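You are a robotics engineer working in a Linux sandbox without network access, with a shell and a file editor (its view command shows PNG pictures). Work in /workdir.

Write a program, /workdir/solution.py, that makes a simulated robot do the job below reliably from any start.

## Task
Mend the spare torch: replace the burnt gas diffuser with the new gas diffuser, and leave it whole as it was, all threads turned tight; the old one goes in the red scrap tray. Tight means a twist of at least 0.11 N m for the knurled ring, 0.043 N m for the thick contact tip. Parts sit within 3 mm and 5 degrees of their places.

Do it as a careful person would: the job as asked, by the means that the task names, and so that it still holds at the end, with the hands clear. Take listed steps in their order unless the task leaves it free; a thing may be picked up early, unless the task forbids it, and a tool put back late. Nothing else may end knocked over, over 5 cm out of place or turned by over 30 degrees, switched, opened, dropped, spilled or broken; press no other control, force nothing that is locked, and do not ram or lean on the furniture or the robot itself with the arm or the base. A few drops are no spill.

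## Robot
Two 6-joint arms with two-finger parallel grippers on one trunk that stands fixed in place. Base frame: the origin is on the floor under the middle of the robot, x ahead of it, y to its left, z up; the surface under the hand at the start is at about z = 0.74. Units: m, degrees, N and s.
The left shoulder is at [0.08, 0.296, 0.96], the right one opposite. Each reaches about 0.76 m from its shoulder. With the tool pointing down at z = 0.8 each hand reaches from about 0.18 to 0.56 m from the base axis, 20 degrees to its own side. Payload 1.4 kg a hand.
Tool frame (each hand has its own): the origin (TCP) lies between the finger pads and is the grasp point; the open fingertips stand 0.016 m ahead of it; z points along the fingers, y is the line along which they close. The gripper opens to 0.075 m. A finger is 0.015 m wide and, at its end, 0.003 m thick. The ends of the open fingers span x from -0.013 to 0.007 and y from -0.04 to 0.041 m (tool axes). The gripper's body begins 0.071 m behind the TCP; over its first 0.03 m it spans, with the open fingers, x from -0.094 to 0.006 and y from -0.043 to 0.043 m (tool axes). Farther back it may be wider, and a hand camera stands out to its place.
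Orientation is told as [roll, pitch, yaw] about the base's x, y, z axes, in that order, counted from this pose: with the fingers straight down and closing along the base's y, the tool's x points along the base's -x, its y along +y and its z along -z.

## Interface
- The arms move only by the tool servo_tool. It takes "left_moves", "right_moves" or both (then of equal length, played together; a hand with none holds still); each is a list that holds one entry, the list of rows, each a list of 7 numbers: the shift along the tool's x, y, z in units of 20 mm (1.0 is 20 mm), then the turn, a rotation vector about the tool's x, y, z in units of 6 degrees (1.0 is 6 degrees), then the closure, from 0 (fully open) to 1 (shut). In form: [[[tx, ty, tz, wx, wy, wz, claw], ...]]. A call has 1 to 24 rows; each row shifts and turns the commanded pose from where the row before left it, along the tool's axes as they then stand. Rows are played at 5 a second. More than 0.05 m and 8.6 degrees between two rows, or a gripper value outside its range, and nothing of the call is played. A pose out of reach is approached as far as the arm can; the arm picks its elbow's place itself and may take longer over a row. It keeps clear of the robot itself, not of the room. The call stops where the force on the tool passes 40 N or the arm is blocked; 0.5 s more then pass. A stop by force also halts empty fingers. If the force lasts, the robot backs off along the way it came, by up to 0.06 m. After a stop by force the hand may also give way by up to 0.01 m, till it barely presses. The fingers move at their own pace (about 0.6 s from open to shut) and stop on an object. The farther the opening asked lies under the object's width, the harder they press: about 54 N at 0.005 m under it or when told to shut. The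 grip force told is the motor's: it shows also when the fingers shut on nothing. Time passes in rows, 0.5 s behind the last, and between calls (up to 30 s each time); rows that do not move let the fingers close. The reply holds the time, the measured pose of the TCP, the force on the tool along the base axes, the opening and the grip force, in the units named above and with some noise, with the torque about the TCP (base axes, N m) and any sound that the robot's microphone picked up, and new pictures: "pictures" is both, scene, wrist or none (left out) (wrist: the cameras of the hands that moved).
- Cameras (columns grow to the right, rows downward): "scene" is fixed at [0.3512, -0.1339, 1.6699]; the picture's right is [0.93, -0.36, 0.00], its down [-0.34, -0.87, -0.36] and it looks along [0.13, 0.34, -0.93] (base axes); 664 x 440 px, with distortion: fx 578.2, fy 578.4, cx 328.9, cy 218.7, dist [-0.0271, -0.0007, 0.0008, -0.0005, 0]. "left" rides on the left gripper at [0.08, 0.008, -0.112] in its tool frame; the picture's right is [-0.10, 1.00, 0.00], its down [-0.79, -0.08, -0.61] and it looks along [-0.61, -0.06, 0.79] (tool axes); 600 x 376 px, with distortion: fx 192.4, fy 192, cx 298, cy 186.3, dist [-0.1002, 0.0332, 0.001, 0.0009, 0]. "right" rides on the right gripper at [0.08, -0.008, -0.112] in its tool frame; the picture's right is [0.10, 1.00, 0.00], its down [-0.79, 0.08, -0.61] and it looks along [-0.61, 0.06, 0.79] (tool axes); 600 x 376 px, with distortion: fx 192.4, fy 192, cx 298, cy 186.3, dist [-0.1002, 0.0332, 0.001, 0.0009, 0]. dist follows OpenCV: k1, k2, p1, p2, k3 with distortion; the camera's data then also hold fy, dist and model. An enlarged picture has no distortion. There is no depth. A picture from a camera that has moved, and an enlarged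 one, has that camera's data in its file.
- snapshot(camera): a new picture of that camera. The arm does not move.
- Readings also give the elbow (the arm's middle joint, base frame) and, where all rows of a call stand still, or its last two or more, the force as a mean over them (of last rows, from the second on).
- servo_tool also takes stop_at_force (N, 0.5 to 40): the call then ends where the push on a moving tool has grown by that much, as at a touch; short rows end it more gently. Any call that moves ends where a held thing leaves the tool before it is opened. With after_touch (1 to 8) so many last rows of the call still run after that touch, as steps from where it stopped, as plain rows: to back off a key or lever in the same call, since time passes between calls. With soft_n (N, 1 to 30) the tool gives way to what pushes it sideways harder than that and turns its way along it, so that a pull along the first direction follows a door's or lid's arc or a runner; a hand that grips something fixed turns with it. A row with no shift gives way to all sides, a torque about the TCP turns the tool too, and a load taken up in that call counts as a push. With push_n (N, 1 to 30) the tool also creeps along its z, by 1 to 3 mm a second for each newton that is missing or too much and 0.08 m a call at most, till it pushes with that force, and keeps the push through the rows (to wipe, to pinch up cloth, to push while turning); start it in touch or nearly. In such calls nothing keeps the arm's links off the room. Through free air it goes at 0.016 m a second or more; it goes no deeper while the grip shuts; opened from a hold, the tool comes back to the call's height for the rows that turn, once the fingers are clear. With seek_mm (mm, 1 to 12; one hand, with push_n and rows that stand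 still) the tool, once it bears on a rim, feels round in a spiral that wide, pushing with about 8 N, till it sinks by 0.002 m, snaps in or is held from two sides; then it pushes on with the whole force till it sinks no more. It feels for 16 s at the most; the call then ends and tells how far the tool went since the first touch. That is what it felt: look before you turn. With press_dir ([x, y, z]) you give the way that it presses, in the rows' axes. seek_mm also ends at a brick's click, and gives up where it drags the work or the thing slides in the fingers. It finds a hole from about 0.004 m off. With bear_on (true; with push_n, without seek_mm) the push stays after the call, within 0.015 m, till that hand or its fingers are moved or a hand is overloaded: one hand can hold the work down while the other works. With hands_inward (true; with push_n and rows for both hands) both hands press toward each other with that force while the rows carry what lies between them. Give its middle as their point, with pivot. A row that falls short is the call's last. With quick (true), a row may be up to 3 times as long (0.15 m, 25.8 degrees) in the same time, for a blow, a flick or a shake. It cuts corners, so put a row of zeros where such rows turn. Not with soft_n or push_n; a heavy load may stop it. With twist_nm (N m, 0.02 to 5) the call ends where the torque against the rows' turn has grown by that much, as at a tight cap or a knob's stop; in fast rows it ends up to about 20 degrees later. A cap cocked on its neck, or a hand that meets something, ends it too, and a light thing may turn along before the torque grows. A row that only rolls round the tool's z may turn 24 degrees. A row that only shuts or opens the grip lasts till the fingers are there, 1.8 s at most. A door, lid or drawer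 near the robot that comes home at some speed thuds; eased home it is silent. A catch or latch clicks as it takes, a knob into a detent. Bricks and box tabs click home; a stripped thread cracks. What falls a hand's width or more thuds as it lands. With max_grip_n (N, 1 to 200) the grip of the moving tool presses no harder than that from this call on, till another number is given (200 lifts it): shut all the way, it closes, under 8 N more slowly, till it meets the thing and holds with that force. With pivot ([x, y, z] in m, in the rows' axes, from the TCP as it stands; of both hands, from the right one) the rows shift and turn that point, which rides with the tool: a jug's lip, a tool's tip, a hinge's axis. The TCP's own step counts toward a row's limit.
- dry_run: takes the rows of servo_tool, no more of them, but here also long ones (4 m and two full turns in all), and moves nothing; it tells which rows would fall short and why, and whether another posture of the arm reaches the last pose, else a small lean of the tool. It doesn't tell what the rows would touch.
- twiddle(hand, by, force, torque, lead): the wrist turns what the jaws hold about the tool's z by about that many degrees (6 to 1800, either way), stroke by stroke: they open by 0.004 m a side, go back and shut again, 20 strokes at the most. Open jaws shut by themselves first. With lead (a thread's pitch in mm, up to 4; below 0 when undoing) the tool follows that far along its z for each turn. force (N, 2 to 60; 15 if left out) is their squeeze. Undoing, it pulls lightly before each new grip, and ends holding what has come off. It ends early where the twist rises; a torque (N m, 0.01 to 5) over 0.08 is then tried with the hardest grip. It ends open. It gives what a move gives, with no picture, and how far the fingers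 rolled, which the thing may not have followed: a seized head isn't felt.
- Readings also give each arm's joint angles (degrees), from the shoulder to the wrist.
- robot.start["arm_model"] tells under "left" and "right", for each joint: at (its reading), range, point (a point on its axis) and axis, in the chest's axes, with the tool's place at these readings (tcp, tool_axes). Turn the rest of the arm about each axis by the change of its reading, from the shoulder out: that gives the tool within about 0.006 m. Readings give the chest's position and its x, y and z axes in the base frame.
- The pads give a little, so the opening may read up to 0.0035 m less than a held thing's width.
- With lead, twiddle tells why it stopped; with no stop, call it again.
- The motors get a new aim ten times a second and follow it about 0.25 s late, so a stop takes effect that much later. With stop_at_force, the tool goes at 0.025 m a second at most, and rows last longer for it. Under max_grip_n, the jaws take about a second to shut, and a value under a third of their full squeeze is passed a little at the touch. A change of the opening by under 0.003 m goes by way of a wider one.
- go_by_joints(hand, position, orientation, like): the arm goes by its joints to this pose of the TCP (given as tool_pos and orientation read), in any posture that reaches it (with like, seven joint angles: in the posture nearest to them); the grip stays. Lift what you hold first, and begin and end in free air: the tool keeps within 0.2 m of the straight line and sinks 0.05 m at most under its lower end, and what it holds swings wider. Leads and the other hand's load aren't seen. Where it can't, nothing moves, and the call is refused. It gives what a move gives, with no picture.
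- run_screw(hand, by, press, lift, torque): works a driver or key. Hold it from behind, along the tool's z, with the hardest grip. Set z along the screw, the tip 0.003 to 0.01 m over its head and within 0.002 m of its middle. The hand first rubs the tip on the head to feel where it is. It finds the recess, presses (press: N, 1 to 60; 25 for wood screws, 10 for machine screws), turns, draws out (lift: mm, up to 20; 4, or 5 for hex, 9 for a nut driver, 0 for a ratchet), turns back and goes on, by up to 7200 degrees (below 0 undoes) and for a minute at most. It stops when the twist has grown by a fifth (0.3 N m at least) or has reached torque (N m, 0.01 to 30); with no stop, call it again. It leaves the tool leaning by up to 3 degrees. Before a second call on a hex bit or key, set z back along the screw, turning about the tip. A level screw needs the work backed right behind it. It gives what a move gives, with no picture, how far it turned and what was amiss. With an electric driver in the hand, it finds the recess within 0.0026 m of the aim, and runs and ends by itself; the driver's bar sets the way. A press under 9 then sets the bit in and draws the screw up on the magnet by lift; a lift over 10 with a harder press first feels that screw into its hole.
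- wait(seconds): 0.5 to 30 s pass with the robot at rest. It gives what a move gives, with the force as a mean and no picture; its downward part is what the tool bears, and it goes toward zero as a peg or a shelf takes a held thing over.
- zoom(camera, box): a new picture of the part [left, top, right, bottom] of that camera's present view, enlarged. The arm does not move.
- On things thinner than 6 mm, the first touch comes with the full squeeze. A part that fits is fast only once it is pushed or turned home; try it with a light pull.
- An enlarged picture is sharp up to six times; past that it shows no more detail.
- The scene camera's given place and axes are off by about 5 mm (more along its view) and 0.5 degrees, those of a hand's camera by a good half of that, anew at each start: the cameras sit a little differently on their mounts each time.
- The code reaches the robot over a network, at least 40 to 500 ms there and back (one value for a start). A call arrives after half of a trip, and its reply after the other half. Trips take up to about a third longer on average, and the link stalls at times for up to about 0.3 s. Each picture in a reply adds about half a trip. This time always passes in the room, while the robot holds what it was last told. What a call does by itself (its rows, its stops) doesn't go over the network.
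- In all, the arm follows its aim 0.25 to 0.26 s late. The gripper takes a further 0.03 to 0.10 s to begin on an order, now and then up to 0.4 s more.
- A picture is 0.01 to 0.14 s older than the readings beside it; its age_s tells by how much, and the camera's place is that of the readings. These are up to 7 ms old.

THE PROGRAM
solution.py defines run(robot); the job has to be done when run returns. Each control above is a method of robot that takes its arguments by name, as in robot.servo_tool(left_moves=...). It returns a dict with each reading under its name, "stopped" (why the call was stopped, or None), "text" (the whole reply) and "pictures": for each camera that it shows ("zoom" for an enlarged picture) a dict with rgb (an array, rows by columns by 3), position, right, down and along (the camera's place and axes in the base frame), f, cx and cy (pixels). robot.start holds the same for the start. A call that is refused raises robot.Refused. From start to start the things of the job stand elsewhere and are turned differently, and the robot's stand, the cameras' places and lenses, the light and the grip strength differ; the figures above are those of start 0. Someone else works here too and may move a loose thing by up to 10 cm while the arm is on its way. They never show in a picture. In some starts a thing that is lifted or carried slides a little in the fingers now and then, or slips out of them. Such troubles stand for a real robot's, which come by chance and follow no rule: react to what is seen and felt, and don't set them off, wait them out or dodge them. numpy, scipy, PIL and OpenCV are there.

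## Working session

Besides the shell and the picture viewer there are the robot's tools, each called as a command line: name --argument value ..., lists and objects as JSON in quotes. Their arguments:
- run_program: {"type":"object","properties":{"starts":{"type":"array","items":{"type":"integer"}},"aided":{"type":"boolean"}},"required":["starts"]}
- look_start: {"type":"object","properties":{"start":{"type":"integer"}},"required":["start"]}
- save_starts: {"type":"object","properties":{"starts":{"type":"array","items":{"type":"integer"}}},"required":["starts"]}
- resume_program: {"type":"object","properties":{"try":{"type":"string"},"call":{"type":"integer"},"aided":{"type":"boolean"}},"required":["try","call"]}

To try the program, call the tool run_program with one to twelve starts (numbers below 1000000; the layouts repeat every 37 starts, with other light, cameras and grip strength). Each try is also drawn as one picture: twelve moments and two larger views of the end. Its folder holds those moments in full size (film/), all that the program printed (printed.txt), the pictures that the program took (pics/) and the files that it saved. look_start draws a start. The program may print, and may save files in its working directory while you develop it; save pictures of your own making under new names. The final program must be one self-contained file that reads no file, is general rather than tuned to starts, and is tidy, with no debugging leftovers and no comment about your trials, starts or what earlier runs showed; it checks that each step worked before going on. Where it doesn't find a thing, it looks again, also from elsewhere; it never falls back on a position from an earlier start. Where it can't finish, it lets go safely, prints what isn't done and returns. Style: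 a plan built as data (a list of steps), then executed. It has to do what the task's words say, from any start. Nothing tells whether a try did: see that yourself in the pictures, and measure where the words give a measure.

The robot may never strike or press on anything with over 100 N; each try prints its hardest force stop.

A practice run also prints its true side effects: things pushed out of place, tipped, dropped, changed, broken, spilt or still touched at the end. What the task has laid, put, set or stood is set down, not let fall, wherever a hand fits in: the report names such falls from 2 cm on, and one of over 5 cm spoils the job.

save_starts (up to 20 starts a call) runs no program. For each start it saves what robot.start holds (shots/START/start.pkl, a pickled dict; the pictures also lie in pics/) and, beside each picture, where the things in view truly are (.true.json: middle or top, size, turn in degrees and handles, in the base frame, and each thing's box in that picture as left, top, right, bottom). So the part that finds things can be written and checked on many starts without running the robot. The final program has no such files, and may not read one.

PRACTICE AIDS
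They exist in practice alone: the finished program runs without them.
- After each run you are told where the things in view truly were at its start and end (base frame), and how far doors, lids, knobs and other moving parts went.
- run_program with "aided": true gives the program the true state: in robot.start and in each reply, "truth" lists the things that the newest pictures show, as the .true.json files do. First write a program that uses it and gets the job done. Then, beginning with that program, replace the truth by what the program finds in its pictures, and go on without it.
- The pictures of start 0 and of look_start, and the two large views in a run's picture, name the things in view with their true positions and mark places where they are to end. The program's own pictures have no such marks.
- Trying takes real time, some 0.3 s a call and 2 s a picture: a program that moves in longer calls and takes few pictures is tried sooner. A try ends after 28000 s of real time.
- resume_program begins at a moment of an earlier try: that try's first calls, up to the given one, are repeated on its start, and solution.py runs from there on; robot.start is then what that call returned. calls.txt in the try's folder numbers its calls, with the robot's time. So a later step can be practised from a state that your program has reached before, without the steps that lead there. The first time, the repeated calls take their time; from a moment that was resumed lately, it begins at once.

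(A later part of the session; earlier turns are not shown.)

```bash
cd /workdir && cat src/e_hand.py
```

```text
# ---------------------------------------------------------------- handling parts

SPINNERS = (0, 3, 4, 5)
SWEEP = 100
GAPE = 0.018

# Points of the hand in the tool frame; on a finger, y counts from its pad.
FINGER_HULL = MM * np.array([(5, 3, 16), (-5, 3, 16), (6, 6, 0), (-19, 4, 0), (6, 12, -24), (-45, 8, -24),
                             (6, 20, -50), (-70, 14, -50)])
BODY_HULL = MM * np.array([*itertools.product((-94, -60, -27, 6), (-43, -15, 15, 43), [-71]),
                           *itertools.product((55, 80, 105), (-30, 0, 30), [-88])])


def distances(points, blocks):
    """How far the nearest of some blocks is from each point."""
    away = [np.full(points.shape[:-1], 1.0)]
    for block in blocks:
        x, y, z = np.moveaxis(carry(inverse(pose([block.x, block.y, block.top], block.yaw)), points), -1, 0)
        away.append(np.max([abs(x) - block.half_x, abs(y) - block.half_y, z], axis=0))
    return np.min(away, axis=0)


class Hand(Arm):
    """An arm that handles round parts.

    `grip` is the pose in the hand of the part held or aimed at, `turn` the hand's yaw from its heading,
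    `turns_out` how far it has turned the threaded parts from their seats."""

    def __init__(self, robot, side):
        super().__init__(robot, side)
        self.part, self.grip, self.turn = None, np.eye(4), 0.0
        self.turns_out = {RING: 0.0, TIP: 0.0}
        self.calibrated = self.parked = False

    # -- choosing poses

    @property
    def foot(self):
        return (self.hand @ self.grip)[:3, 3]

    def on_stem(self, height):
        return np.r_[self.plate[:2], height]

    def on_torch(self, part):
        return self.on_stem(part.seat + PITCH * np.clip(self.turns_out.get(part, 0), 0, part.turns))

    def reaches(self, goal):
        return self.solve(goal)[0][ELBOW] > 35

    def eased(self, goal, grip=np.eye(4)):
        """The hand's pose that has what it grips at a goal, leaning outward as far as the arm needs."""
        axis = pose([0, 0, 0], self.heading(goal[:3, 3]))[:3, 1]
        for lean in range(0, 46):
            leaning = nudged(goal, np.r_[0, 0, 0, -lean * axis]) @ inverse(grip)
            if self.reaches(leaning):
                return leaning
        raise Trouble("a place is out of the %s arm's reach" % self.name)

    def holding(self, place):
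        """The hand's pose that has the part upright with its foot at a place."""
        return self.eased(pose(place, self.heading(place) + self.turn), self.grip)

    def best_turn(self, part, grip, place, blocks):
        """The turn that leaves the hand most room at a place, after how good it is."""
        hull = np.vstack([BODY_HULL, *((FINGER_HULL + [0, (part.width + GAPE) / 2, 0]) * [1, s, 1] for s in (-1, 1))])
        blocks = [b for b in blocks if b.top > place[2] + 0.003 and distances(place * [1, 1, 0], [b]) > 0]
        choices = []
        for turn in range(-90, 91, 10):
            goal = pose(place, self.heading(place) + turn) @ inverse(grip)
            room = distances(carry(goal @ inverse(HAND), hull), blocks).min()
            choices.append((min(room / MM, 12) - abs(turn) / 20, turn, shifted(goal, 0.01 * UP)))
        choices.sort(key=lambda choice: -choice[0])
        return next(((merit, turn) for merit, turn, goal in choices if self.reaches(goal)), (-np.inf, 0))

    def best_grip(self, part, places, blocks):
        """The grip that has reach and room at all places with the least lean, after how good it is."""
        choices = []
        for lean in (0, 2, 4, 6, 8, 11, 14, 18, 22)[4 * (part is NOZZLE):]:
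            grip = inverse(pose(part.hold * UP, 0, -lean))
            choices.append((min(self.best_turn(part, grip, place, blocks)[0] for place in places) - lean / 6, grip))
        return max(choices, key=lambda choice: choice[0])

    # -- going about

    def fold(self, heading):
        shoulder = carry(self.chain.chest, self.chain.points[0])
        self.jump(pose([*shoulder[:2], 1.0], heading) @ pose([0.18, 0, 0]) @ np.diag([-1.0, 1, -1, 1]))

    def raised(self, at, height):
        """A pose of the hand, lifted until the fingertips or what they hold are above a height."""
        lowest = self.grip if self.part else np.eye(4)
        return self.eased(shifted(at @ lowest, UP * max(height - (at @ lowest)[2, 3], 0)), lowest)

    def rise(self, height):
        goal = self.raised(self.hand, height)
        if goal[2, 3] > self.hand[2, 3] + 0.003:
            self.move(goal, stride=0.012)

    def park(self):
        """Folds the arm to its side, out of the fixed camera's way."""
        if not self.parked:
            if self.hand[2, 3] < 0.17:
                self.rise(0.17)
            self.fold({"left": 60, "right": -80}[self.name])
            self.parked = True

    def travel(self, goal, height):
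        """Goes up, across and down to a pose, with fingers and part above a height on the way."""
        if self.parked:
            self.fold(0)
            self.parked = False
        self.rise(height)
        self.reset_aim()
        self.move(self.raised(goal, height), self.eased(goal))

    def calibrate(self):
        """Learns from pictures where the camera sits on the hand and how the arm's readings err."""
        side = np.sign(self.shoulder[1])
        for x, y in ((-0.06, 0.17 * side), (-0.01, 0.24 * side), (-0.01, 0.13 * side), (-0.06, -0.13 * side)):
            self.travel(pose([x, y, 0.14], 0, 5), 0.17)
            try:
                self.find_mount()
                break
            except Trouble as trouble:
                print("Looking again, since %s." % trouble)
        else:
            raise Trouble("the %s camera's place on the hand is not known" % self.name)
        self.note("mount", gap(self.told_mount, self.mount) * [1e3, 1e3, 1e3, 1, 1, 1])  # dev
        view = self.locate()
        self.balance(view, wood_hue(view))
        place = np.array([-0.04, 0.04 * side, 0.16])
        for turn in (50, -50):
            self.travel(pose(place, self.heading(place) + turn, -8), 0.16)
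            self.locate()
        self.note("errors", self.errors)  # dev
        self.calibrated = True

    def approach(self, place, within=(1.3, 1.3, 1.5), slant=(0, 0)):
        """Brings the part's foot to a place, within about so many mm, as confirmed by the camera."""
        for leeway in (1.0, 1.15, 1.4, 1.7, 2.0, 2.5):
            self.locate()
            if self.settle(self.holding(place), np.multiply(within, leeway), 1.5 * leeway, self.grip[:3, 3], slant, 0):
                self.tell("approached", leeway, place * 1e3)  # dev
                return
            self.settle(self.holding(place), np.multiply(within, 0.85 * leeway), 1.2 * leeway, self.grip[:3, 3], slant)
        raise Trouble("the %s hand does not come to rest in its place" % self.name)

    def slide(self, place, stride=0.004):
        """Moves the part's foot to a place, in touch with whatever guides or stops it."""
        self.move(self.holding(place), stride=stride, free=False)
        self.tell("slid", place * 1e3)  # dev

    def heave(self, by):
        """Lifts or lowers the hand by the shoulder alone, along a known arc; returns how far it went."""
        before = self.hand[2, 3]
        end = self.joints + np.eye(6)[SHOULDER] * by / self.levers(self.joints)[2, SHOULDER]
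        self.follow(np.linspace(self.joints, end, 7)[1:], free=False, hold=3)
        self.tell("heaved", by * 1e3, (self.hand[2, 3] - before) * 1e3)  # dev
        return self.hand[2, 3] - before

    # -- gripping

    def grasp(self, part, place):
        """Shuts the fingers on a part that stands at a place."""
        self.rest()
        self.shut(part.force)
        self.part = part
        self.feel()
        self.locate()
        self.grip = inverse(self.hand) @ pose(place, angles(self.hand)[0])
        self.tell("grasped")  # dev

    @property
    def holds(self):
        return self.part is not None and self.claw == 1 and -3.5 * MM < self.opening - self.part.width < 1.5 * MM

    def feel(self):
        if not self.holds:
            raise Trouble("the %s is not in the fingers" % self.part.name)

    def inspect(self):
        """Looks how the part sits in the fingers: as it did, unless a slide fits the picture much better."""
        self.feel()
        part, before = self.part, self.grip
        travel = max(before[2, 3] + part.height, 0)
        view = self.closeup(carry(self.hand @ before, UP * (part.height - travel) / 2), (part.height + travel) / 2 + 0.008)
        view.pose = inverse(HAND) @ self.mount
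        guess = pose(before[:3, 3] * [1, 0, 1], 0, angles(before)[1])
        aside, tilts = span(0.0051, 0.0005), span(9, 3)
        firm_share, firm = fit_solid(view, part.profile, guess, [0.003, 0.0005, 0.0001, 1, 4, 0.01],
                                     twists(aside, pitch=tilts))
        slides = twists(aside, z=np.arange(0.003, -travel, -0.001), pitch=tilts)
        slides[:, :3] = slides[:, :3] @ guess[:3, :3].T
        slid_share, slid = fit_solid(view, part.profile, guess, [0.01, 0.0005, 0.02, 1, 4, 0.01], slides)
        self.note("inspect", part.name, show(self.grip), show(firm), firm_share, show(slid), slid_share)  # dev
        self.grip = slid if slid_share > firm_share + 0.06 else firm
        if before[2, 3] - self.grip[2, 3] > max(0.004, part.height / 8):
            raise Trouble("the %s has slid in the fingers" % part.name)

    def release(self):
        self.rest()
        self.open(self.part.width + GAPE)
        self.part = None

    # -- fitting

    def wiggle(self):
        """Rocks the soft wrist, so that a part that bears on a chamfer slides off it."""
        turns = np.radians(np.arange(0, 900, 45))
        sway = np.outer(3.0 * np.sin(turns), np.eye(6)[3]) + np.outer(2.0 * np.cos(turns), np.eye(6)[4])
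        self.play([*(self.aim + sway), *[self.aim] * 2])
        self.tell("wiggled")  # dev

    def enter(self, mouth, play):
        """Leads the part's foot down past a mouth that leaves it some play."""
        lever = self.levers(self.solve(self.holding(mouth))[0])[:3, SHOULDER]
        way = lever / lever[2]
        if self.foot[2] > mouth[2] + 0.01:
            self.slide(mouth + 0.006 * UP, stride=0.006)
        for _ in range(6):
            self.approach(mouth + 0.004 * way, (play / MM, play / MM, 2.0), way[:2])
            self.heave(mouth[2] - 0.007 - self.foot[2])
            if self.foot[2] > mouth[2] - 0.0025:
                self.wiggle()
            self.locate()
            if self.foot[2] < mouth[2] - 0.0025:
                return
            self.slide(mouth + 0.006 * UP)
            self.inspect()
        raise Trouble("the %s does not go into its place" % self.part.name)

    def set_down(self, place):
        """Lowers the part toward a place and on, until something bears it."""
        if self.foot[2] > place[2] + 0.005:
            self.slide(place + 0.002 * UP)
        for _ in range(8):
            before = self.foot[2]
            self.slide(np.r_[place[:2], before - 0.006])
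            if self.foot[2] > before - 0.002:
                return
        raise Trouble("nothing bears the %s" % self.part.name)

    # -- threads

    def spin(self, turn, swing=16.0, hold=2, extra=0.0):
        """Spins the hand about the stem to a turn, while shoulder and elbow stand still."""
        path = [self.joints]
        middle = self.on_stem(self.hand[2, 3])
        offset = frame(origin=self.grip[:3, 3] * [1, 1, 0])
        for between in np.linspace(self.turn, turn, int(abs(turn - self.turn) / swing) + 2)[1:]:
            path.append(self.solve(pose(middle, self.heading(middle) + between) @ inverse(offset), path[-1], SPINNERS)[0])
        self.follow(path[1:], free=self.part is None, hold=hold, extra=extra)
        self.turn = turn
        self.tell("spun", turn, self.aim[ROLL] - self.joints[ROLL])  # dev

    def screw(self, turn, swing, hold=2, extra=0.0):
        """Spins a threaded part with the hand, and counts its turns."""
        self.turns_out[self.part] += (turn - self.turn) / 360
        self.spin(turn, swing, hold, extra)

    def regrip(self, turn):
        """Lets a threaded part go, spins back to a turn and grips the part again."""
        part = self.part
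        self.release()
        self.grip = pose(-part.hold * UP)
        self.spin(turn)
        self.approach(self.on_torch(part), (2.0, 2.0, 1.5))
        self.shut(part.force)
        self.part = part
        self.feel()

    def comes_off(self):
        """Pulls lightly at the part, and tells whether it came up."""
        risen = 0.0
        for pull in (0.008, 0.011, 0.014):
            risen += self.heave(pull)
            if risen > 0.003 or np.linalg.norm(self.reply[self.name + "_contact_force"]) > 4:
                break
        self.feel()
        return risen > 0.003

    def unscrew(self):
        part = self.part
        for _ in range(14):
            self.screw(SWEEP, swing=16)
            if self.turns_out[part] > part.turns - 0.5 and self.comes_off():
                return
            self.regrip(-SWEEP)
        raise Trouble("the %s does not come off its thread" % part.name)

    def start_thread(self):
        """Turns the part into its thread under a light push from the shoulder."""
        part = self.part
        for _ in range(3):
            self.turns_out[part] = part.turns
            self.screw(-SWEEP, swing=10, extra=np.eye(6)[SHOULDER] * (DRAG[SHOULDER] + 0.6))
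            if not self.comes_off():
                return
            self.spin(SWEEP)
            self.enter(self.on_stem(STEM_TOP), part.ledges[-1, 1])
            self.set_down(self.on_stem(part.seat + PITCH * part.turns))
        raise Trouble("the %s does not take its thread" % part.name)

    def tighten(self):
        """Screws the part in, in short steps, until the wrist feels its twist on top of the running torque.

        Returns whether that came at the thread's end, as it should."""
        part, torques = self.part, [0.055] * 12
        while self.turns_out[part] > -2:
            if self.turn <= -SWEEP:
                self.regrip(SWEEP)
            early = self.turns_out[part] > 0.5
            rising = np.mean(torques[-2:]) - np.median(torques) > 0.03 or max(torques[-8:]) - np.median(torques) > 0.09
            self.screw(max(self.turn - (4 if rising else 25 if early else 10), -SWEEP - 4), swing=9, hold=0)
            torques.append(self.reply[self.name + "_ft_torque"][2])
            if np.mean(torques[-2:]) - np.median(torques) >= max(part.twist, 0.16 * early):
                self.note("tight", self.turns_out[part], np.median(torques), torques[-8:])  # dev
                return self.turns_out[part] < 0.8
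        return False

    def press_home(self):
        """Presses the part down, harder each time, until it snaps in."""
        for depth in np.arange(0.004, 0.06, 0.007):
            self.slide(self.on_stem(self.part.seat - depth), stride=0.006)
            if "snap" in self.reply["text"]:
                return
        if self.comes_off():
            raise Trouble("the %s does not snap in" % self.part.name)
```

```bash
cd /workdir && cat src/f_job.py src/dev.py build.py ed.py
```

```text
# ---------------------------------------------------------------- the job

HOLE = np.array([-0.0173, 0.1356, 0.012])
FIXTURES = [Block(0.068, 0, 0.12, 0.31, 0), Block(0.01, 0, 0.055, 0.07, PLATE_TOP), Block(0, 0, 0.015, 0.015, STEM_TOP),
            Block(0.085, 0, 0.07, 0.03, 0.055), Block(*HOLE[:2], 0.018, 0.018, HOLE[2]),
            Block(-0.015, 0.204, 0.005, 0.005, 0.02), Block(-0.016, -0.123, 0.005, 0.005, 0.02)]
RESTS = {NOZZLE: (-0.11, 0.26), RING: (-0.10, 0.14)}
LOOKOUTS = [(0.02, 0.12), (0.02, 0.28), (-0.14, 0.28), (-0.14, 0.08)]
ATTEMPTS = 6


class Job:
    """The state of the work: each part is on the torch, loose on the bench or in a hand."""

    def __init__(self, robot):
        self.robot = robot
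        self.hands = [Hand(robot, "left"), Hand(robot, "right")]
        self.overview = self.tray = None
        self.mounted, self.loose = {NOZZLE, TIP, RING, BURNT}, {}

    @property
    def main(self):
        """The hand that works at the torch."""
        return self.hands[0]

    @property
    def blocks(self):
        parts = [Block(*place[:2], part.radius, part.radius, place[2] + part.height) for part, place in self.loose.items()]
        return FIXTURES + parts + [self.tray]

    @property
    def cruise(self):
        """A height above everything on the bench."""
        return 0.018 + max([STEM_TOP] + [part.seat + part.height for part in self.mounted])

    def place_of(self, part):
        return self.main.on_torch(part) if part in self.mounted else self.loose[part]

    def free_place(self, part):
        """A place on the table with room around it: near the part's own, or else where both hands reach."""
        near = np.mean([hand.shoulder[:2] for hand in self.hands], 0) + [0.3, 0]
        if part in RESTS:
            near = np.multiply(RESTS[part], [1, np.sign(self.main.shoulder[1])])
        grid = level_grid((-0.2, -0.09, -0.3, 0.3), TABLE, 0.01)
        grid = grid[distances(grid, self.blocks[2:]) > 0.06]
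        return grid[np.linalg.norm(grid[:, :2] - near, axis=1).argmin()]

    # -- looking

    def views(self):
        """Pictures of the bench: by the fixed camera, then by the hands' cameras from several places."""
        self.stand_clear()
        if self.overview is None:
            self.overview = Overview(self.robot)
            for hand in self.hands:
                hand.base = inverse(self.overview.bench)
            self.hands.sort(key=lambda hand: np.linalg.norm(hand.shoulder))
        view = self.overview.whole_view()
        plate = self.overview.find_plate(view)
        for hand in self.hands:
            hand.expect(plate)
        yield self.overview, view
        for hand, (x, y) in itertools.product(self.hands, LOOKOUTS):
            hand.grip, hand.turn = np.eye(4), 0.0
            yield hand, self.go(hand, np.array([x, y * np.sign(hand.shoulder[1]), 0.17]))

    def finds(self, part, camera, view):
        """Looks closely wherever a view suggests a part, and notes its place."""
        last = [self.loose[part]] if part in self.loose else []
        before = self.overview.first_view if last and camera is self.overview else None
        for place in last + likely_places(view, part, (0.2 * part.height, 0.8 * part.height), before):
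            seen = camera.spot(part, place, part.radius + 0.004, least=0.5)
            if seen is not None:
                self.loose[part] = seen
                return True
        if last and camera.spot(part, self.main.on_torch(part), 0.002, 0.002, least=0.5) is not None:
            del self.loose[part]
            self.mounted.add(part)
        return part in self.mounted

    # -- taking and putting

    def go(self, hand, place):
        """Takes the foot of what a hand holds or aims at to a place, with the other hand out of the way."""
        for other in self.hands:
            if other is not hand:
                other.park()
        if not hand.calibrated:
            hand.calibrate()
        hand.travel(hand.holding(place), self.cruise)
        return hand.locate()

    def take(self, hand, part, grip, turn):
        """Grips a part where it stands."""
        hand.grip, hand.turn = grip, turn
        place = self.place_of(part)
        clear = UP * (max(place[2] + part.height, STEM_TOP * (part in self.mounted)) + 0.012 - part.hold)
        self.go(hand, place * [1, 1, 0] + clear)
        hand.open(part.width + GAPE)
        seen = hand.spot(part, self.place_of(part), 0.003 if part in self.mounted else 0.008)
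        if seen is None:
            raise Trouble("the %s is not where it was" % part.name)
        place = self.place_of(part) if part in self.mounted else seen
        hand.settle(hand.holding(place * [1, 1, 0] + clear), (2.5, 2.5, 4), 2)
        hand.move(hand.holding(place + 0.002 * UP), stride=0.008)
        hand.approach(place)
        hand.grasp(part, place)

    def lift(self, hand):
        """Draws what the hand grips straight up, until it is free."""
        part = hand.part
        self.mounted.discard(part)
        place = self.loose.pop(part, None)
        hand.slide(hand.on_stem(self.cruise) if place is None else place + 0.018 * UP)
        hand.locate()
        hand.inspect()

    def fetch(self, part, goal, hands):
        """Has one of some hands hold a part free, with a grip that will serve at a goal."""
        for hand in hands:
            if hand.part is part:
                return hand
        for hand in [self.main] if part in self.mounted else hands:
            places = [self.place_of(part), goal] + [hand.on_stem(STEM_TOP)] * (part in self.mounted)
            merit, grip = hand.best_grip(part, places, self.blocks)
            hand.note("fetch", hand.name, part.name, merit, angles(grip))  # dev
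            if merit > -2:
                self.take(hand, part, grip, hand.best_turn(part, grip, places[0], self.blocks)[1])
                self.lift(hand)
                return hand
        between = self.free_place(None)
        if np.linalg.norm(goal - between) < 0.05 or np.linalg.norm(self.place_of(part) - between) < 0.05:
            raise Trouble("no hand can get at the %s" % part.name)
        self.put(part, between)
        return self.fetch(part, goal, hands)

    def carry(self, part, goal, hands):
        """Brings a part over a goal. Returns the hand, and what it sees from there."""
        hand = self.fetch(part, goal, hands)
        hand.turn = hand.best_turn(part, hand.grip, goal, self.blocks)[1]
        view = self.go(hand, goal + 0.016 * UP)
        hand.inspect()
        return hand, view

    def leave(self, hand):
        """Lets the part go and lifts the hand off it. Returns what the hand sees from there."""
        hand.feel()
        part, place = hand.part, hand.foot
        hand.release()
        if part not in self.mounted:
            self.loose[part] = place
        hand.move(hand.holding(place + UP * (part.height - part.hold + 0.008)), stride=0.008)
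        return hand.locate()

    def put(self, part, place):
        hand, _ = self.carry(part, place, self.hands)
        if place is HOLE:
            hand.enter(HOLE, 0.001)
            place = HOLE - 0.008 * UP
        hand.set_down(place)
        self.leave(hand)
        seen = hand.spot(part, np.r_[self.loose[part][:2], place[2]], 0.008)
        if seen is None:
            raise Trouble("the %s does not stand where it was put" % part.name)
        self.loose[part] = seen

    def let_go(self):
        """Empties the hands after some trouble: what they carry is set down."""
        for hand in self.hands:
            part = hand.part
            if part is None:
                continue
            hand.reset_aim()
            if hand.holds and part not in self.mounted:
                try:
                    self.set_aside(part)
                except Trouble:
                    if hand.holds:
                        hand.set_down(floor_under(hand.foot))
            if hand.part:
                if part not in self.mounted:
                    self.loose[part] = floor_under(hand.foot)
                hand.release()

    # -- the steps

    def survey(self, part):
        tray, found = None, part in self.mounted
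        for camera, view in self.views():
            tray = tray or find_tray(view)
            found = found or self.finds(part, camera, view)
            if tray and found:
                self.main.note("tray", np.array(tray) * [1e3, 1e3, 1e3, 1e3, 1e3, 1])  # dev
                self.tray = tray
                return
        raise Trouble("the %s is nowhere to be seen" % ("red tray" if found else part.name))

    def set_aside(self, part):
        if part not in self.loose:
            self.put(part, HOLE if part is TIP else self.free_place(part))

    def unscrew(self, part):
        if part in self.mounted:
            if self.main.part is not part:
                self.take(self.main, part, pose(-part.hold * UP), -SWEEP)
            self.main.unscrew()
            self.lift(self.main)

    def scrap(self, part):
        for _ in range(3):
            aimed = np.array([self.tray.x, self.tray.y, self.tray.top])
            hand, view = self.carry(part, aimed, self.hands)
            tray = find_tray(view)
            hand.note("tray", tray and np.array(tray) * [1e3, 1e3, 1e3, 1e3, 1e3, 1])  # dev
            if tray is None:
                break
            self.tray = tray
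            if np.hypot(*(aimed[:2] - tray[:2])) < 0.018:
                hand.set_down(np.r_[aimed[:2], 0.006])
                self.leave(hand)
                tray = find_tray(self.go(hand, aimed + 0.016 * UP))
                if tray and np.hypot(*(self.loose[part][:2] - tray[:2])) < 0.03:
                    return
                break
        raise Trouble("the tray is not where it was")

    def fit(self, part):
        hand = self.fetch(part, self.main.on_stem(STEM_TOP), [self.main])
        hand.turn = 0
        self.go(hand, hand.on_stem(self.cruise))
        if not hand.sees_plate:
            raise Trouble("the torch is not where it was")
        hand.inspect()
        for height, play in part.ledges:
            hand.enter(hand.on_stem(height), play)
        if part is NOZZLE:
            hand.press_home()
        else:
            hand.set_down(hand.on_stem(part.seat + PITCH * part.turns))
        if part.turns:
            hand.start_thread()
        hand.feel()
        self.mounted.add(part)
        if not part.turns:
            self.leave(hand)
            seen = hand.spot(part, self.place_of(part), 0.0008, 0.004)
            if seen is None or abs(seen[2] - part.seat) > 0.0028:
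                raise Trouble("the %s does not sit on its seat" % part.name)

    def tighten(self, part):
        if part not in self.mounted:
            self.fit(part)
        if self.main.part is not part:
            self.take(self.main, part, pose(-part.hold * UP), SWEEP)
        if not self.main.tighten():
            self.unscrew(part)
            raise Trouble("the %s does not run true on its thread" % part.name)
        self.leave(self.main)

    def stand_clear(self, _=None):
        for hand in self.hands:
            hand.park()

    def does(self, step):
        """Does a step; after any trouble it empties the hands, looks around and begins the step anew."""
        for attempt in range(ATTEMPTS + 1):
            try:
                if attempt:
                    self.let_go()
                    self.stand_clear()
                    if attempt == ATTEMPTS:
                        break
                    self.survey(step.part)
                step.action(self, step.part)
                return True
            except (Trouble, self.robot.Refused, ValueError, cv2.error) as trouble:
                note("TROUBLE", traceback.format_exc()[-400:])  # dev
                print("Could not %s yet: %s." % (step.words, trouble))
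        return False


Step = namedtuple("Step", "words action part")

PLAN = [
    Step("find the torch, the tray and the new diffuser", Job.survey, NEW),
    Step("pull the nozzle off", Job.set_aside, NOZZLE),
    Step("unscrew the contact tip", Job.unscrew, TIP),
    Step("stand the contact tip in its holder", Job.set_aside, TIP),
    Step("unscrew the knurled ring", Job.unscrew, RING),
    Step("set the knurled ring aside", Job.set_aside, RING),
    Step("put the burnt diffuser in the scrap tray", Job.scrap, BURNT),
    Step("slide the new diffuser on", Job.fit, NEW),
    Step("start the knurled ring on its thread", Job.fit, RING),
    Step("tighten the knurled ring", Job.tighten, RING),
    Step("start the contact tip in its thread", Job.fit, TIP),
    Step("tighten the contact tip", Job.tighten, TIP),
    Step("press the nozzle on", Job.fit, NOZZLE),
    Step("take the hands clear", Job.stand_clear, NOZZLE),
]


def run(robot):
    job = Job(robot)
    job, first = restore(BLOB) if "BLOB" in globals() else (job, 0)  # dev
    for number, step in enumerate(PLAN):
        if number < first: continue  # dev
        checkpoint("s%d" % number, (job, number))  # dev
        note("STEP", number, step.words)  # dev
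        if "HOOK" in globals(): HOOK(job, number)  # dev
        if not job.does(step):
            print("Not done: %s." % "; ".join(step.words for step in PLAN[number:]))
            return
    print("The torch is mended.")

# ---- dev harness
import pickle, traceback, time
np.set_printoptions(precision=2, suppress=True, linewidth=220)
DBG = open('dbg.txt', 'w')
class Log:
    def __init__(s, robot):
        s.r = robot; s.start = robot.start; s.Refused = robot.Refused; s.log = [('start', {}, s.strip(robot.start))]; s.t = 0; s.npic = 0
    def strip(s, r):
        d = dict(r); d['pictures'] = {c: {k: v for k, v in p.items() if k != 'rgb'} for c, p in r.get('pictures', {}).items()}; return d
    def __getattr__(s, n):
        f = getattr(s.r, n)
        def g(**k):
            r = f(**k); s.log.append((n, k, s.strip(r))); s.t = r.get('time_s', s.t); s.npic += len(r.get('pictures', {}))
            odd = [l for l in r['text'].split('\n') if not l.startswith(('left_', 'right_', 'chest', 'time_s', 'left joints allow', 'right joints allow', 'taken')) and 'times; it has' not in l]
            if odd or r['stopped']: note('!!', n, r['stopped'], odd)
            return r
        return g
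LOG = None; VIEWS = []
def fmt(a):
    if isinstance(a, (float, np.floating)): return '%.3g' % a if abs(a) < 100 else '%.0f' % a
    return ' '.join(str(a).split()).replace('[ ', '[')
def note(*a): print('#%d p%d %.0fs' % (len(LOG.log) - 1, LOG.npic, LOG.t), *map(fmt, a), file=DBG, flush=True)
Camera.note = staticmethod(note)
_pic = Camera.picture
def _picture(self, box):
    v = _pic(self, box); VIEWS.append((LOG.npic, v, dict(side=self.name, mount=self.mount, joints=self.joints, aim=self.aim, opening=self.opening, plate=self.plate.copy(), guess=v.pose.copy(), grip=self.grip) if self.name != 'scene' else {}))
    if len(VIEWS) > 6 and VIEWS[-7][2]: VIEWS[-7][1].rgb = None
    return v
Camera.picture = _picture
def wr(arm):
    r=arm.reply;s=arm.name;return np.array(r.get(s+'_mean force',r[s+'_contact_force'])).round(1),r[s+'_ft_torque'][2],r[s+'_gripper_width']*1e3,r[s+'_finger_force']
Arm.tell = lambda self, *a: note(*a, show(self.hand), 'foot', self.foot * 1e3, *wr(self))
def show(at): return np.r_[at[:3, 3] * 1e3, angles(at)].round(1)
class _P(pickle.Pickler):
    def persistent_id(s, o):
        if isinstance(o, Log): return 'robot'
        if isinstance(o, np.ndarray) and o.size > 1e5: return 'cls:None' if o is not s.keep else 'jpg:' + cv2.imencode('.jpg', np.uint8(o), [1, 92])[1].tobytes().hex()
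        if isinstance(o, Part): return 'cls:' + [k for k, v in globals().items() if v is o][0]
        if isinstance(o, type) and globals().get(o.__name__) is o: return 'cls:' + o.__name__
        if callable(o) and getattr(o, '__globals__', None) is globals() and not hasattr(o, '__self__'): return 'cls:' + o.__qualname__
class _U(pickle.Unpickler):
    def persistent_load(s, i): return LOG if i == 'robot' else np.float32(cv2.imdecode(np.frombuffer(bytes.fromhex(i[4:]), np.uint8), 1)) if i[:3] == 'jpg' else eval(i[4:])
def checkpoint(name, state):
    with open('ck_%s.pkl' % name, 'wb') as f: p = _P(f); p.keep = state[0].overview and state[0].overview.first_view.rgb; p.dump(state)
    note('CHECKPOINT', name, 'call', getattr(LOG.r, '_n', None))
def restore(blob):
    import io, base64, zlib
    return _U(io.BytesIO(zlib.decompress(base64.b64decode(blob)))).load()
def harness(main):
    def run(robot):
        global LOG
        LOG = Log(robot)
        try: main(LOG)
        except Exception as e: print(traceback.format_exc(), file=DBG); print('EXC', repr(e))
        finally:
            pickle.dump(LOG.log, open('log.pkl', 'wb')); pickle.dump([(n, v.pose, d) for n, v, d in VIEWS], open('views.pkl', 'wb')); note('cpu', time.process_time()); DBG.flush()
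    return run
"""build.py final | dev [experiment.py] [checkpoint.pkl]"""
import sys,glob,re,base64,zlib
src=''.join(open(f).read() for f in sorted(glob.glob('src/[a-z]_*.py')))
if sys.argv[1]=='final':
    src=''.join(l for l in src.splitlines(True) if not l.rstrip().endswith('# dev')).rstrip()+'\n'
    open('solution.py','w').write(src)
else:
    open('lib.py','w').write(src+'\nnp.set_printoptions(precision=2,suppress=True,linewidth=220)\ndef note(*a): pass\nCamera.note=staticmethod(note)\n')
    if sys.argv[1]=='lib': sys.exit()
    src+=open('src/dev.py').read()
    if len(sys.argv)>3: src+='\nBLOB=%r\n'%base64.b64encode(zlib.compress(open(sys.argv[3],'rb').read())).decode()
    src+=open(sys.argv[2]).read() if len(sys.argv)>2 and sys.argv[2]!='-' else '\nmain=run\n'
    open('solution.py','w').write(src+'\nrun=harness(main)\n')
def sub(f,a,b,n=1):
    f='src/'+f+'.py';s=open(f).read();assert a in s,(f,a);open(f,'w').write(s.replace(a,b) if n==0 else s.replace(a,b,n))
def cut(f,a,b,new):
    """replace from a up to (not including) b"""
    f='src/'+f+'.py';s=open(f).read();i=s.index(a);j=s.index(b,i+1) if b else len(s);open(f,'w').write(s[:i]+new+s[j:])
```

```bash
cd /workdir && cat src/b_view.py src/c_parts.py
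```

```text
# ---------------------------------------------------------------- pictures

class View:
    """A picture with its camera: `told` is the pose that came with it, `pose` that on the bench."""

    def __init__(self, picture):
        self.rgb = np.asarray(picture["rgb"], np.float32)
        self.size = np.array(self.rgb.shape[1::-1])
        self.focal = np.array([picture["f"], picture.get("fy", picture["f"])])
        self.centre = np.array([picture["cx"], picture["cy"]])
        self.dist = np.array(picture.get("dist", np.zeros(5)), float)
        u, _, vt = np.linalg.svd(np.array([picture[k] for k in ("right", "down", "along")]).T)
        self.told = frame(u @ vt, picture["position"])
        self.pose = self.told

    def project(self, points, camera=None):
        seen = carry(inverse(self.pose if camera is None else camera), points)
        x, y = np.moveaxis(np.clip(seen[..., :2] / np.maximum(seen[..., 2:], 1e-4), -4, 4), -1, 0)
        k1, k2, p1, p2, k3 = self.dist
        r = x * x + y * y
        gain = 1 + r * (k1 + r * (k2 + r * k3))
        return np.stack([x * gain + 2 * p1 * x * y + p2 * (r + 2 * x * x),
                         y * gain + p1 * (r + 2 * y * y) + 2 * p2 * x * y], -1) * self.focal + self.centre

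    def shows(self, pixels, margin=3):
        return ((pixels >= margin) & (pixels <= self.size - 1 - margin)).all(-1)

    def sample(self, pixels, image=None):
        grid = np.asarray(pixels, np.float32)
        return cv2.remap(self.rgb if image is None else image, grid[..., 0], grid[..., 1],
                         cv2.INTER_LINEAR, borderMode=cv2.BORDER_REPLICATE)

    def colours(self, grid):
        """The colours of a grid of points; black where they are out of view."""
        pixels = self.project(grid)
        return self.sample(pixels) * self.shows(pixels)[..., None]

    def normals(self, points, along, across):
        """Pixels of edge points, and the edges' normals there, on the side of `across`."""
        pixels = self.project(points)
        normal = unit((self.project(points + 1e-4 * along) - pixels)[:, ::-1] * [-1, 1])
        side = ((self.project(points + 1e-4 * across) - pixels) * normal).sum(1)
        return pixels, normal * np.where(side < 0, -1, 1)[:, None]

    def profiles(self, pixels, normal, reach):
        """Colours along the normals in steps of half a pixel: offsets, colours, whether in view."""
        offsets = np.arange(-reach, reach + 0.01, 0.5)
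        line = pixels[:, None] + offsets[:, None] * normal[:, None]
        aside = (normal[:, ::-1] * [-1, 1])[:, None]
        return offsets, sum(self.sample(line + k * aside) for k in (-1, 0, 1)) / 3, self.shows(line)


def level_grid(area, height, cell):
    xs, ys = (np.arange(low, high + cell / 2, cell) for low, high in (area[:2], area[2:]))
    return np.stack(np.meshgrid(xs, ys, [height], indexing="ij"), -1)[:, :, 0]


def hue(colours):
    """Log ratios red to green and green to blue, which shadows hardly change."""
    return -np.diff(np.log(np.maximum(colours, 0) + 8), axis=-1)


def likeness(colours, wanted):
    """How near colours come to a hue, from 0 to 1."""
    return np.exp(-(((hue(colours) - wanted) / [0.17, 0.2]) ** 2).sum(-1) / 2)


def best_peaks(offsets, slope, score):
    """Per profile, the offset of the best-scoring peak of the slope, and its score."""
    peak = (slope >= np.roll(slope, 1, 1)) & (slope > np.roll(slope, -1, 1))
    score = np.where(peak, score, 0)
    k = score.argmax(1).clip(1, len(offsets) - 2)
    a, b, c = (slope[np.arange(len(k)), k + d] for d in (-1, 0, 1))
    return offsets[k] + np.clip(0.25 * (a - c) / np.minimum(a - 2 * b + c, -1e-6), -0.5, 0.5), score.max(1)


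def fit_edges(pixels_of, values, spread, found, normal, weight, scale):
    """Robust fit of model edges to found ones, under a prior of zero mean and covariance `spread`.

    Returns the values, their covariance and the misses in pixels."""
    prior = np.linalg.inv(spread)
    for soften in (2.0, 1.4, 1.0, 1.0):
        miss = ((found - pixels_of(values)) * normal).sum(1)
        lever = slopes(lambda v: (pixels_of(v) * normal).sum(1), values)
        trust = weight / (1 + (miss / (scale * soften)) ** 2) ** 2
        covariance = np.linalg.inv(lever.T @ (lever * trust[:, None]) + prior)
        values = values + covariance @ (lever.T @ (trust * miss) - prior @ values)
    return values, covariance, ((found - pixels_of(values)) * normal).sum(1)


# ---------------------------------------------------------------- the board and the torch's plate

BOARD = (-0.052, 0.188, -0.31, 0.31)
PLATE = (-0.0445, 0.0647, -0.0697, 0.0697)
PLATE_TOP = 0.0118
TABLE = -0.01
BEVEL = 0.0008
WOOD = (0.15, 0.32)


def inside(area, points):
    x, y = points[..., 0], points[..., 1]
    return (area[0] < x) & (x < area[1]) & (area[2] < y) & (y < area[3])


def floor_under(points):
    floor = np.array(points, float)
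    floor[..., 2] = np.select([inside(PLATE, floor), inside(BOARD, floor)], [PLATE_TOP, 0.0], TABLE)
    return floor


def outline(eye):
    """Points on the edges of board and plate, with the way to the wood, and what each one is."""
    rows = []
    for on_plate, (x0, x1, y0, y1), counts in ((0, BOARD, (80, 30)), (1, PLATE, (36, 28))):
        sides = (((x0, y0), (x0, y1), (-1, 0), counts[0]), ((x1, y0), (x1, y1), (1, 0), counts[0]),
                 ((x0, y0), (x1, y0), (0, -1), counts[1]), ((x0, y1), (x1, y1), (0, 1), counts[1]))
        for start, end, outward, count in sides:
            faces_eye = np.dot(outward, eye[:2] - start) > 0
            z = on_plate * (0.0006 if faces_eye else PLATE_TOP) - BEVEL
            to_wood = np.multiply(outward, 1 if on_plate else -1)
            rows += [(*xy, z, *to_wood, 0, on_plate, faces_eye) for xy in np.linspace(start, end, count + 2)[1:-1]]
    rows = np.array(rows)
    return rows[:, :3], rows[:, 3:6], rows[:, 6] > 0, rows[:, 7] > 0


def wood_hue(view):
    """Hue of the board in this picture."""
    colours = view.colours(level_grid(BOARD, 0.0, 0.01))
    colours = colours[likeness(colours, WOOD) > 0.4]
    if len(colours) < 20:
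        raise Trouble("the board is not in the picture")
    return np.median(hue(colours[colours[:, 1] >= np.median(colours[:, 1])]), 0)


def fit_outline(view, plate, spread, reaches, values=np.zeros(9)):
    """Fits camera and plate to the edges of the wood; sets view.pose.

    The nine values are a twist of the camera and a change of the plate's x, y and yaw.
    Returns them, their covariance and how many edge points fit on the board and on the plate."""
    camera = view.pose
    for reach in reaches:
        view.pose = nudged(camera, values)
        wood = wood_hue(view)
        model, to_wood, on_plate, faces_eye = outline(view.pose[:3, 3])

        def points_of(v):
            x, y, yaw = plate + v[6:]
            return np.where(on_plate[:, None], carry(pose([x, y, 0], yaw), model), model)

        pixels, normal = view.normals(points_of(values), np.cross(to_wood, UP), to_wood)
        offsets, colours, shown = view.profiles(pixels, normal, reach + 4)
        slope = 2 * ndimage.gaussian_filter1d(colours[..., 0], 1.4, axis=1, order=1)
        colours = ndimage.uniform_filter1d(colours, 3, axis=1)
        like_wood = likeness(colours, wood)
        drop = np.roll(colours[..., 0], 4, 1) / (np.roll(colours[..., 0], -4, 1) + 1)
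        ends = np.where((faces_eye & ~on_plate)[:, None], drop < 0.75,
                        (np.roll(like_wood, 6, 1) < 0.4) | ((drop < 0.55) & ~faces_eye[:, None]))
        good = shown & ends & (np.roll(like_wood, -6, 1) > 0.5) & (slope > 3) & (abs(offsets) <= reach)
        offset, score = best_peaks(offsets, slope, good * np.minimum(slope, 15) / (1 + 2 * (offsets / reach) ** 2))
        weight = (score > 0) * np.where(faces_eye & on_plate, 0.05, 1.0)
        values, covariance, miss = fit_edges(lambda v: view.project(points_of(v), nudged(camera, v)), values, spread,
                                             pixels + offset[:, None] * normal, normal, weight, max(0.6, reach / 4))
    view.pose = nudged(camera, values)
    return values, covariance, np.bincount(on_plate[(score > 0) & (abs(miss) < 0.7)], minlength=2)


# ---------------------------------------------------------------- the fingers

FINGER = MM * np.array([(6.22, 12.23, -23.5), (5.79, 7.71, -11.59), (5.77, 3.05, 14.96), (6.47, 1.91, 15.12),
                        (4.99, 0.11, 15.8), (-5.26, 0.11, 15.68), (-18.88, 0.1, 0.61)])


def fit_fingers(view, mount, opening):
    """The camera's true pose in the tool frame, from the fingers' outline against the wood."""
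    model = np.vstack([np.c_[np.linspace(a, b, n + 2)[1:-1], np.tile(unit(b - a), (n, 1))]
                       for a, b, n in zip(FINGER, FINGER[1:], (6, 10, 1, 2, 6, 8))])
    points = np.vstack([(model[:, :3] + [0, opening / 2, 0]) * [1, side, 1] for side in (-1, 1)])
    along = np.vstack([model[:, 3:] * [1, side, 1] * side for side in (-1, 1)])
    spread = np.diag([0.005] * 3 + [0.25] * 3) ** 2

    def edges(values):
        view.pose = nudged(mount, values)
        return view.normals(points, along, np.cross(points - view.pose[:3, 3], along))

    def contrast(values):
        pixels, normal = edges(values)
        inner, outer = view.sample(np.array([pixels - 4 * normal, pixels + 4 * normal]))[..., 0]
        return np.log((outer + 8) / (inner + 8)).clip(-1, 1).sum()

    steps = np.arange(-0.010, 0.0101, 0.0008)
    values = max((np.r_[mount[:3, :3] @ shift, 0, 0, 0]
                  for shift in itertools.product(steps, steps, (-0.008, -0.004, 0, 0.004, 0.008))), key=contrast)
    for reach in (10, 5, 3):
        pixels, normal = edges(values)
        offsets, colours, shown = view.profiles(pixels, normal, reach)
        slope = 2 * ndimage.gaussian_filter1d(colours[..., 0], 1.5, axis=1, order=1)
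        offset, score = best_peaks(offsets, slope, slope * shown * (slope > 8))
        values, _, miss = fit_edges(lambda v: view.project(points, nudged(mount, v)), values, spread,
                                    pixels + offset[:, None] * normal, normal, 2.0 * (score > 0), reach / 2.5)
    if ((score > 0) & (abs(miss) < 1.2)).sum() < 34:
        raise Trouble("the fingers do not show clearly in the hand's camera")
    return nudged(mount, values)



# ---------------------------------------------------------------- round parts

class Part:
    """A round part of the torch, with lengths given in mm.

    section: radius and height of its corners; tint: its hue; seat: the height of its foot on the torch;
    hold, width, force: how high above its foot, how wide and how hard it is gripped;
    ledges: the heights where it can catch on its way down the stem, each with the play there;
    turns, twist: the length of its thread and the torque (N m) to which it is tightened."""

    def __init__(self, name, section, tint, seat, hold, width, force, ledges=((91, 0.7),), turns=0, twist=0.0):
        self.name, self.tint, self.force, self.turns, self.twist = name, tint, force, turns, twist
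        self.profile, self.ledges = MM * np.array(section), MM * np.array(ledges)
        self.seat, self.hold, self.width = MM * seat, MM * hold, MM * width
        self.radius, self.height = self.profile.max(0)


STEM_TOP = 0.091
PITCH = 0.001
SLEEVE = [(6.1, 0), (10.1, 0), (10.35, 0.4), (10.35, 21.7), (6.1, 22), (5.4, 21.2), (5.4, 1.4), (6.1, 0)]
NOZZLE = Part("nozzle", [(12.5, 0), (14.3, 0), (14.3, 18), (14, 56), (11, 86), (9, 86), (12.5, 0)],
              tint=(0.42, 0.2), seat=38, hold=30, width=28, force=40,
              ledges=[(121, 2.5), (87, 1.5), (75, 1.0), (53, 0.7)])
TIP = Part("contact tip", [(0, 0), (1.4, 0), (3, 3), (3, 8), (6, 8.2), (6, 29), (3.4, 37.6), (0.6, 38), (0, 38)],
           tint=(0.55, 0.3), seat=83, hold=13, width=12, force=30, turns=4, twist=0.085)
RING = Part("knurled ring", [(5.8, 0), (8.5, 0), (8.9, 0.6), (8.9, 11), (8.3, 12), (6.1, 12), (5.4, 11.1), (5.4, 1.4),
                             (5.8, 0)], tint=(0.2, 0.5), seat=75, hold=4.5, width=17.5, force=42, turns=3, twist=0.165)
BURNT = Part("burnt diffuser", SLEEVE, tint=(0.22, 0.12), seat=53, hold=6, width=20.7, force=22)
NEW = Part("new diffuser", SLEEVE, tint=(0.02, 0.03), seat=53, hold=6, width=20.7, force=22)


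def solid_edges(profile, eye, spacing=0.0012):
    """The visible rims and outline of a body turned from a profile of (radius, height) pairs.

    Returns points and the edges' directions there."""
    bearing, far = np.arctan2(eye[1], eye[0]), np.hypot(*eye[:2])
    points, along = [], []
    for (r0, z0), (r1, z1) in zip(profile, profile[1:]):
        turns = bearing + np.linspace(0, 2 * np.pi, int(2 * np.pi * r0 / spacing), endpoint=False)
        points += [(r0 * np.cos(a), r0 * np.sin(a), z0) for a in turns]
        along += [(-np.sin(a), np.cos(a), 0) for a in turns]
        touch = (r0 + (r1 - r0) * (eye[2] - z0) / (z1 - z0)) / far if z1 - z0 > 2 * spacing else 1
        for a in bearing + np.array([-1, 1]) * np.arccos(touch) if abs(touch) < 1 else ():
            ends = np.array([(r * np.cos(a), r * np.sin(a), z) for r, z in ((r0, z0), (r1, z1))])
            line = np.linspace(*ends, int((z1 - z0) / spacing) + 1)[1:-1]
            points += list(line)
            along += [unit(ends[1] - ends[0])] * len(line)
    points, along = np.array(points), np.array(along)
    seen = ~pierces(profile, points, unit(eye - points))
    return points[seen], along[seen]


def pierces(profile, points, ways):
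    """Whether rays from points run through the body."""
    cell, low = 0.0001, profile[:, 1].min() - 0.001
    section = np.zeros((int(np.ptp(profile[:, 1]) / cell) + 20, int(profile[:, 0].max() / cell) + 10), np.uint8)
    section = cv2.erode(cv2.fillPoly(section, [np.int32(np.round((profile - [0, low]) / cell))], 1), np.ones((3, 3)))
    rays = points[:, None] + ways[:, None] * np.geomspace(0.0008, 0.1, 50)[:, None]
    rows = np.round((rays[..., 2] - low) / cell).astype(int).clip(0, len(section) - 1)
    columns = np.round(np.hypot(rays[..., 0], rays[..., 1]) / cell).astype(int).clip(0, section.shape[1] - 1)
    return section[rows, columns].any(1)


def twists(x=(0,), y=(0,), z=(0,), pitch=(0,), yaw=(0,)):
    """All combinations of some shifts and turns."""
    return np.array(list(itertools.product(x, y, z, (0,), pitch, yaw)), float)


def span(reach, step):
    return step * np.arange(-(reach // step), reach // step + 1)


def fit_solid(view, profile, guess, sizes, starts):
    """Fits a round part to the edges in a picture, beginning at the likeliest of some twists of a guess.

    `sizes` tells how large the twist may be. Returns the share of the edges that fit, and the pose."""
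    tones = np.sqrt(cv2.GaussianBlur(view.rgb, (0, 0), 1.0) + 4)
    eye, spread = view.pose[:3, 3], np.diag(sizes) ** 2

    def edges(at):
        model, along = solid_edges(profile, carry(inverse(at), eye))
        keep = view.shows(view.project(carry(at, model)))
        model, along = model[keep], along[keep] @ at[:3, :3].T
        return (model, *view.normals(carry(at, model), along, np.cross(carry(at, model) - eye, along)))

    def strengths(some):
        turns = Rotation.from_rotvec(np.radians(some[:, 3:])).as_matrix() @ guess[:3, :3]
        pixels = view.project(model @ turns.transpose(0, 2, 1) + (guess[:3, 3] + some[:, :3])[:, None])
        step = view.sample(pixels + 2 * normal, tones) - view.sample(pixels - 2 * normal, tones)
        return np.tanh(np.linalg.norm(step, axis=-1) / 1.5).sum(1)

    model, _, normal = edges(guess)
    if len(model) < 20:
        return 0.0, guess
    values = starts[np.concatenate([strengths(starts[k:k + 1000]) for k in range(0, len(starts), 1000)]).argmax()]
    for reach in (8, 4, 3):
        model, pixels, normal = edges(nudged(guess, values))
        offsets, colours, shown = view.profiles(pixels, normal, reach + 3)
        slope = 2 * np.linalg.norm(ndimage.gaussian_filter1d(np.sqrt(colours + 4), 2.0, axis=1, order=1), axis=-1)
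        good = shown & (slope > 0.12) & (abs(offsets) <= reach)
        offset, score = best_peaks(offsets, slope, good * np.tanh(slope / 0.6) / (1 + 2 * (offsets / reach) ** 2))
        values, _, miss = fit_edges(lambda v: view.project(carry(nudged(guess, v), model)), values, spread,
                                    pixels + offset[:, None] * normal, normal, 0.3 * score, max(1.2, reach / 3))
    view.found = (pixels + offset[:, None] * normal)[score > 0], model[score > 0], miss[score > 0]  # dev
    return np.mean((score > 0) & (abs(miss) < 1.5)), nudged(guess, values)


# ---------------------------------------------------------------- cameras

Block = namedtuple("Block", "x y half_x half_y top yaw", defaults=[0.0])

WORK_AREA = (-0.27, 0.2, -0.4, 0.4)
RED = (0.72, 0.03)


def peaks(grid, score, apart, count):
    """The points of a grid where a score is highest, so many cells apart."""
    rows, columns = np.nonzero((score == ndimage.maximum_filter(score, 2 * apart + 1)) & (score > 0))
    order = np.argsort(-score[rows, columns])[:count]
    return grid[rows[order], columns[order]]


def find_tray(view):
    """The red tray as a block, if the picture shows it."""
    grid = level_grid(WORK_AREA, 0.016, 0.002)
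    red = ndimage.binary_opening(likeness(view.colours(grid), RED) > 0.4, np.ones((3, 3)))
    for middle in peaks(grid, ndimage.gaussian_filter(red * 1.0, 18) - 0.25, 20, 1):
        points = grid[red & (np.linalg.norm(grid - middle, axis=-1) < 0.085)]
        (x, y), size, yaw = cv2.minAreaRect(np.float32(points[:, :2] / MM))
        if 70 < min(size) and max(size) < 140:
            return Block(x * MM, y * MM, *np.where(np.equal(size, max(size)), 0.056, 0.046), 0.028, yaw)
    return None


def likely_places(view, part, heights, before=None):
    """Where a part's colour, at some heights, stands out from what is around it or from an earlier view."""
    floor, scores = floor_under(level_grid(WORK_AREA, 0.0, 0.0015)), []
    for height in heights:
        colours = view.colours(floor + height * UP)
        if before is None:
            paleness = np.uint8(colours.min(-1))
            odd = (paleness * 1.0 - cv2.medianBlur(paleness, 61)) * (1 - inside(PLATE, floor) / 2 if part is NEW else -1)
        else:
            odd = abs(colours - before.colours(floor + height * UP)).max(-1)
        score = np.maximum(odd - 15, 0) * likeness(colours, part.tint) * colours.any(-1)
        scores.append(ndimage.gaussian_filter(score, part.radius / 0.002))
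    return list(peaks(floor, np.prod(scores, 0) - 1, 12, 5))


class Camera:
    """One of the robot's cameras; `eye` is its pose on the bench."""

    eye = np.eye(4)

    def __init__(self, robot, name):
        self.robot, self.name, self.gains = robot, name, np.ones(3, np.float32)
        self.lens = View(robot.start["pictures"][name])

    def picture(self, box):
        """An enlarged picture of a part of the view, given in shares of it."""
        box = (np.reshape(box, (2, 2)) * self.lens.size).ravel()
        view = View(self.robot.zoom(camera=self.name, box=[int(round(v)) for v in box])["pictures"]["zoom"])
        view.pose, view.rgb = self.eye, view.rgb * self.gains
        return view

    def balance(self, view, wood):
        """Takes the colour cast out of a view and all later ones, going by the hue that the wood has in it."""
        red, blue = np.subtract(WOOD, wood)
        change = np.exp([red, 0, -blue], dtype=np.float32)
        self.gains, view.rgb = self.gains * change, view.rgb * change

    def picture_of(self, points):
        pixels = self.lens.project(points, self.eye).reshape(-1, 2) / self.lens.size
        half = np.clip(np.ptp(pixels, axis=0).max() / 2, 1 / 12, 0.5)
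        middle = np.clip((pixels.min(0) + pixels.max(0)) / 2, half, 1 - half)
        return self.picture(np.r_[middle - half, middle + half])

    def closeup(self, point, size):
        return self.picture_of(point + size * np.vstack([np.eye(3), -np.eye(3)]))

    def spot(self, part, place, reach, rise=0.0001, least=0.3):
        """Where a standing part's foot is, if it shows within `reach` of a place and `rise` of its height."""
        view = self.closeup(place + UP * part.height / 2, part.height / 2 + 0.012 + reach)
        starts = twists(span(reach, 0.0007), span(reach, 0.0007), span(2 * rise, 0.0007))
        share, at = fit_solid(view, part.profile, frame(origin=place), [reach, reach, rise, 0.1, 0.1, 0.01], starts)
        body = level_grid(part.radius * np.array([-0.6, 0.6, -0.6, 0.6]), part.height / 2, 0.3 * part.radius)
        colour = np.median(view.sample(view.project(carry(at, body))), (0, 1))
        self.note("spot", self.name, part.name, place * 1e3, at[:3, 3] * 1e3, share, colour)  # dev
        return at[:3, 3] if share > least and part is not (BURNT if colour.min() > 72 else NEW) else None


def match(view, outer, weights, area, yaws, wood=WOOD):
    """How well a pattern of weights over an outer area can meet the wood in a view, and at which level pose."""
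    model = level_grid(outer, 0.0, 0.004)
    pattern, matches = np.float32(weights(model)), []
    for yaw in yaws:
        grid = carry(pose([0, 0, 0], yaw), level_grid(area, 0.0, 0.004))
        fit = cv2.matchTemplate(np.float32(likeness(view.colours(grid), wood)), pattern, cv2.TM_CCOEFF)
        best = np.unravel_index(fit.argmax(), fit.shape)
        matches.append((fit[best] / (pattern.var() * pattern.size), pose(grid[best], yaw) @ pose(-model[0, 0])))
    return max(matches, key=lambda found: found[0])


class Overview(Camera):
    """The fixed camera, which finds the board and with it the bench frame."""

    def __init__(self, robot):
        super().__init__(robot, "scene")
        level = pose([0, 0, 0.74 - TABLE])
        view = self.picture((0, 0, 1, 1))
        view.pose = inverse(level) @ view.told
        matches = [(*match(view, np.add(BOARD, (-0.03, 0.03) * 2), lambda at: inside(BOARD, at) & ~inside(PLATE, at),
                           (0.05, 1.0, -0.9, 0.9), range(-40, 41, 2), wood), wood)
                   for wood in WOOD + np.outer((-0.26, -0.13, 0, 0.13), (1, 0.7))]
        fit, board, wood = max(matches, key=lambda found: found[0])
        if fit < 0.35:
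            raise Trouble("the board is not to be seen")
        self.bench = level @ board
        view.pose = inverse(self.bench) @ view.told
        self.balance(view, wood)
        self.balance(view, wood_hue(view))
        values, _, counts = fit_outline(view, np.zeros(3), np.diag([0.01] * 3 + [0.7] * 3 + [0.002, 0.002, 1]) ** 2, (6, 3, 2))
        self.note("overview", fit, self.bench[:3, 3], angles(self.bench), counts, values)  # dev
        self.eye = view.pose
        self.first_view = self.whole_view()

    def whole_view(self):
        return self.picture_of(level_grid(WORK_AREA, 0.0, 0.01))

    def find_plate(self, view):
        """The x, y and yaw of the torch's plate on the board."""
        _, at = match(view, np.add(PLATE, (-0.012, 0.012) * 2), lambda at: ~inside(PLATE, at),
                      (-0.12, 0.18, -0.19, 0.19), range(-45, 46, 3))
        plate = np.r_[at[:2, 3], angles(at)[0]]
        values, _, counts = fit_outline(view, plate, np.diag([0.003] * 3 + [0.1] * 3 + [0.006, 0.006, 3]) ** 2, (9, 5, 3, 2))
        self.note("plate", plate * [1e3, 1e3, 1], (plate + values[6:]) * [1e3, 1e3, 1], counts)  # dev
        self.eye = view.pose
        return plate + values[6:]
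```

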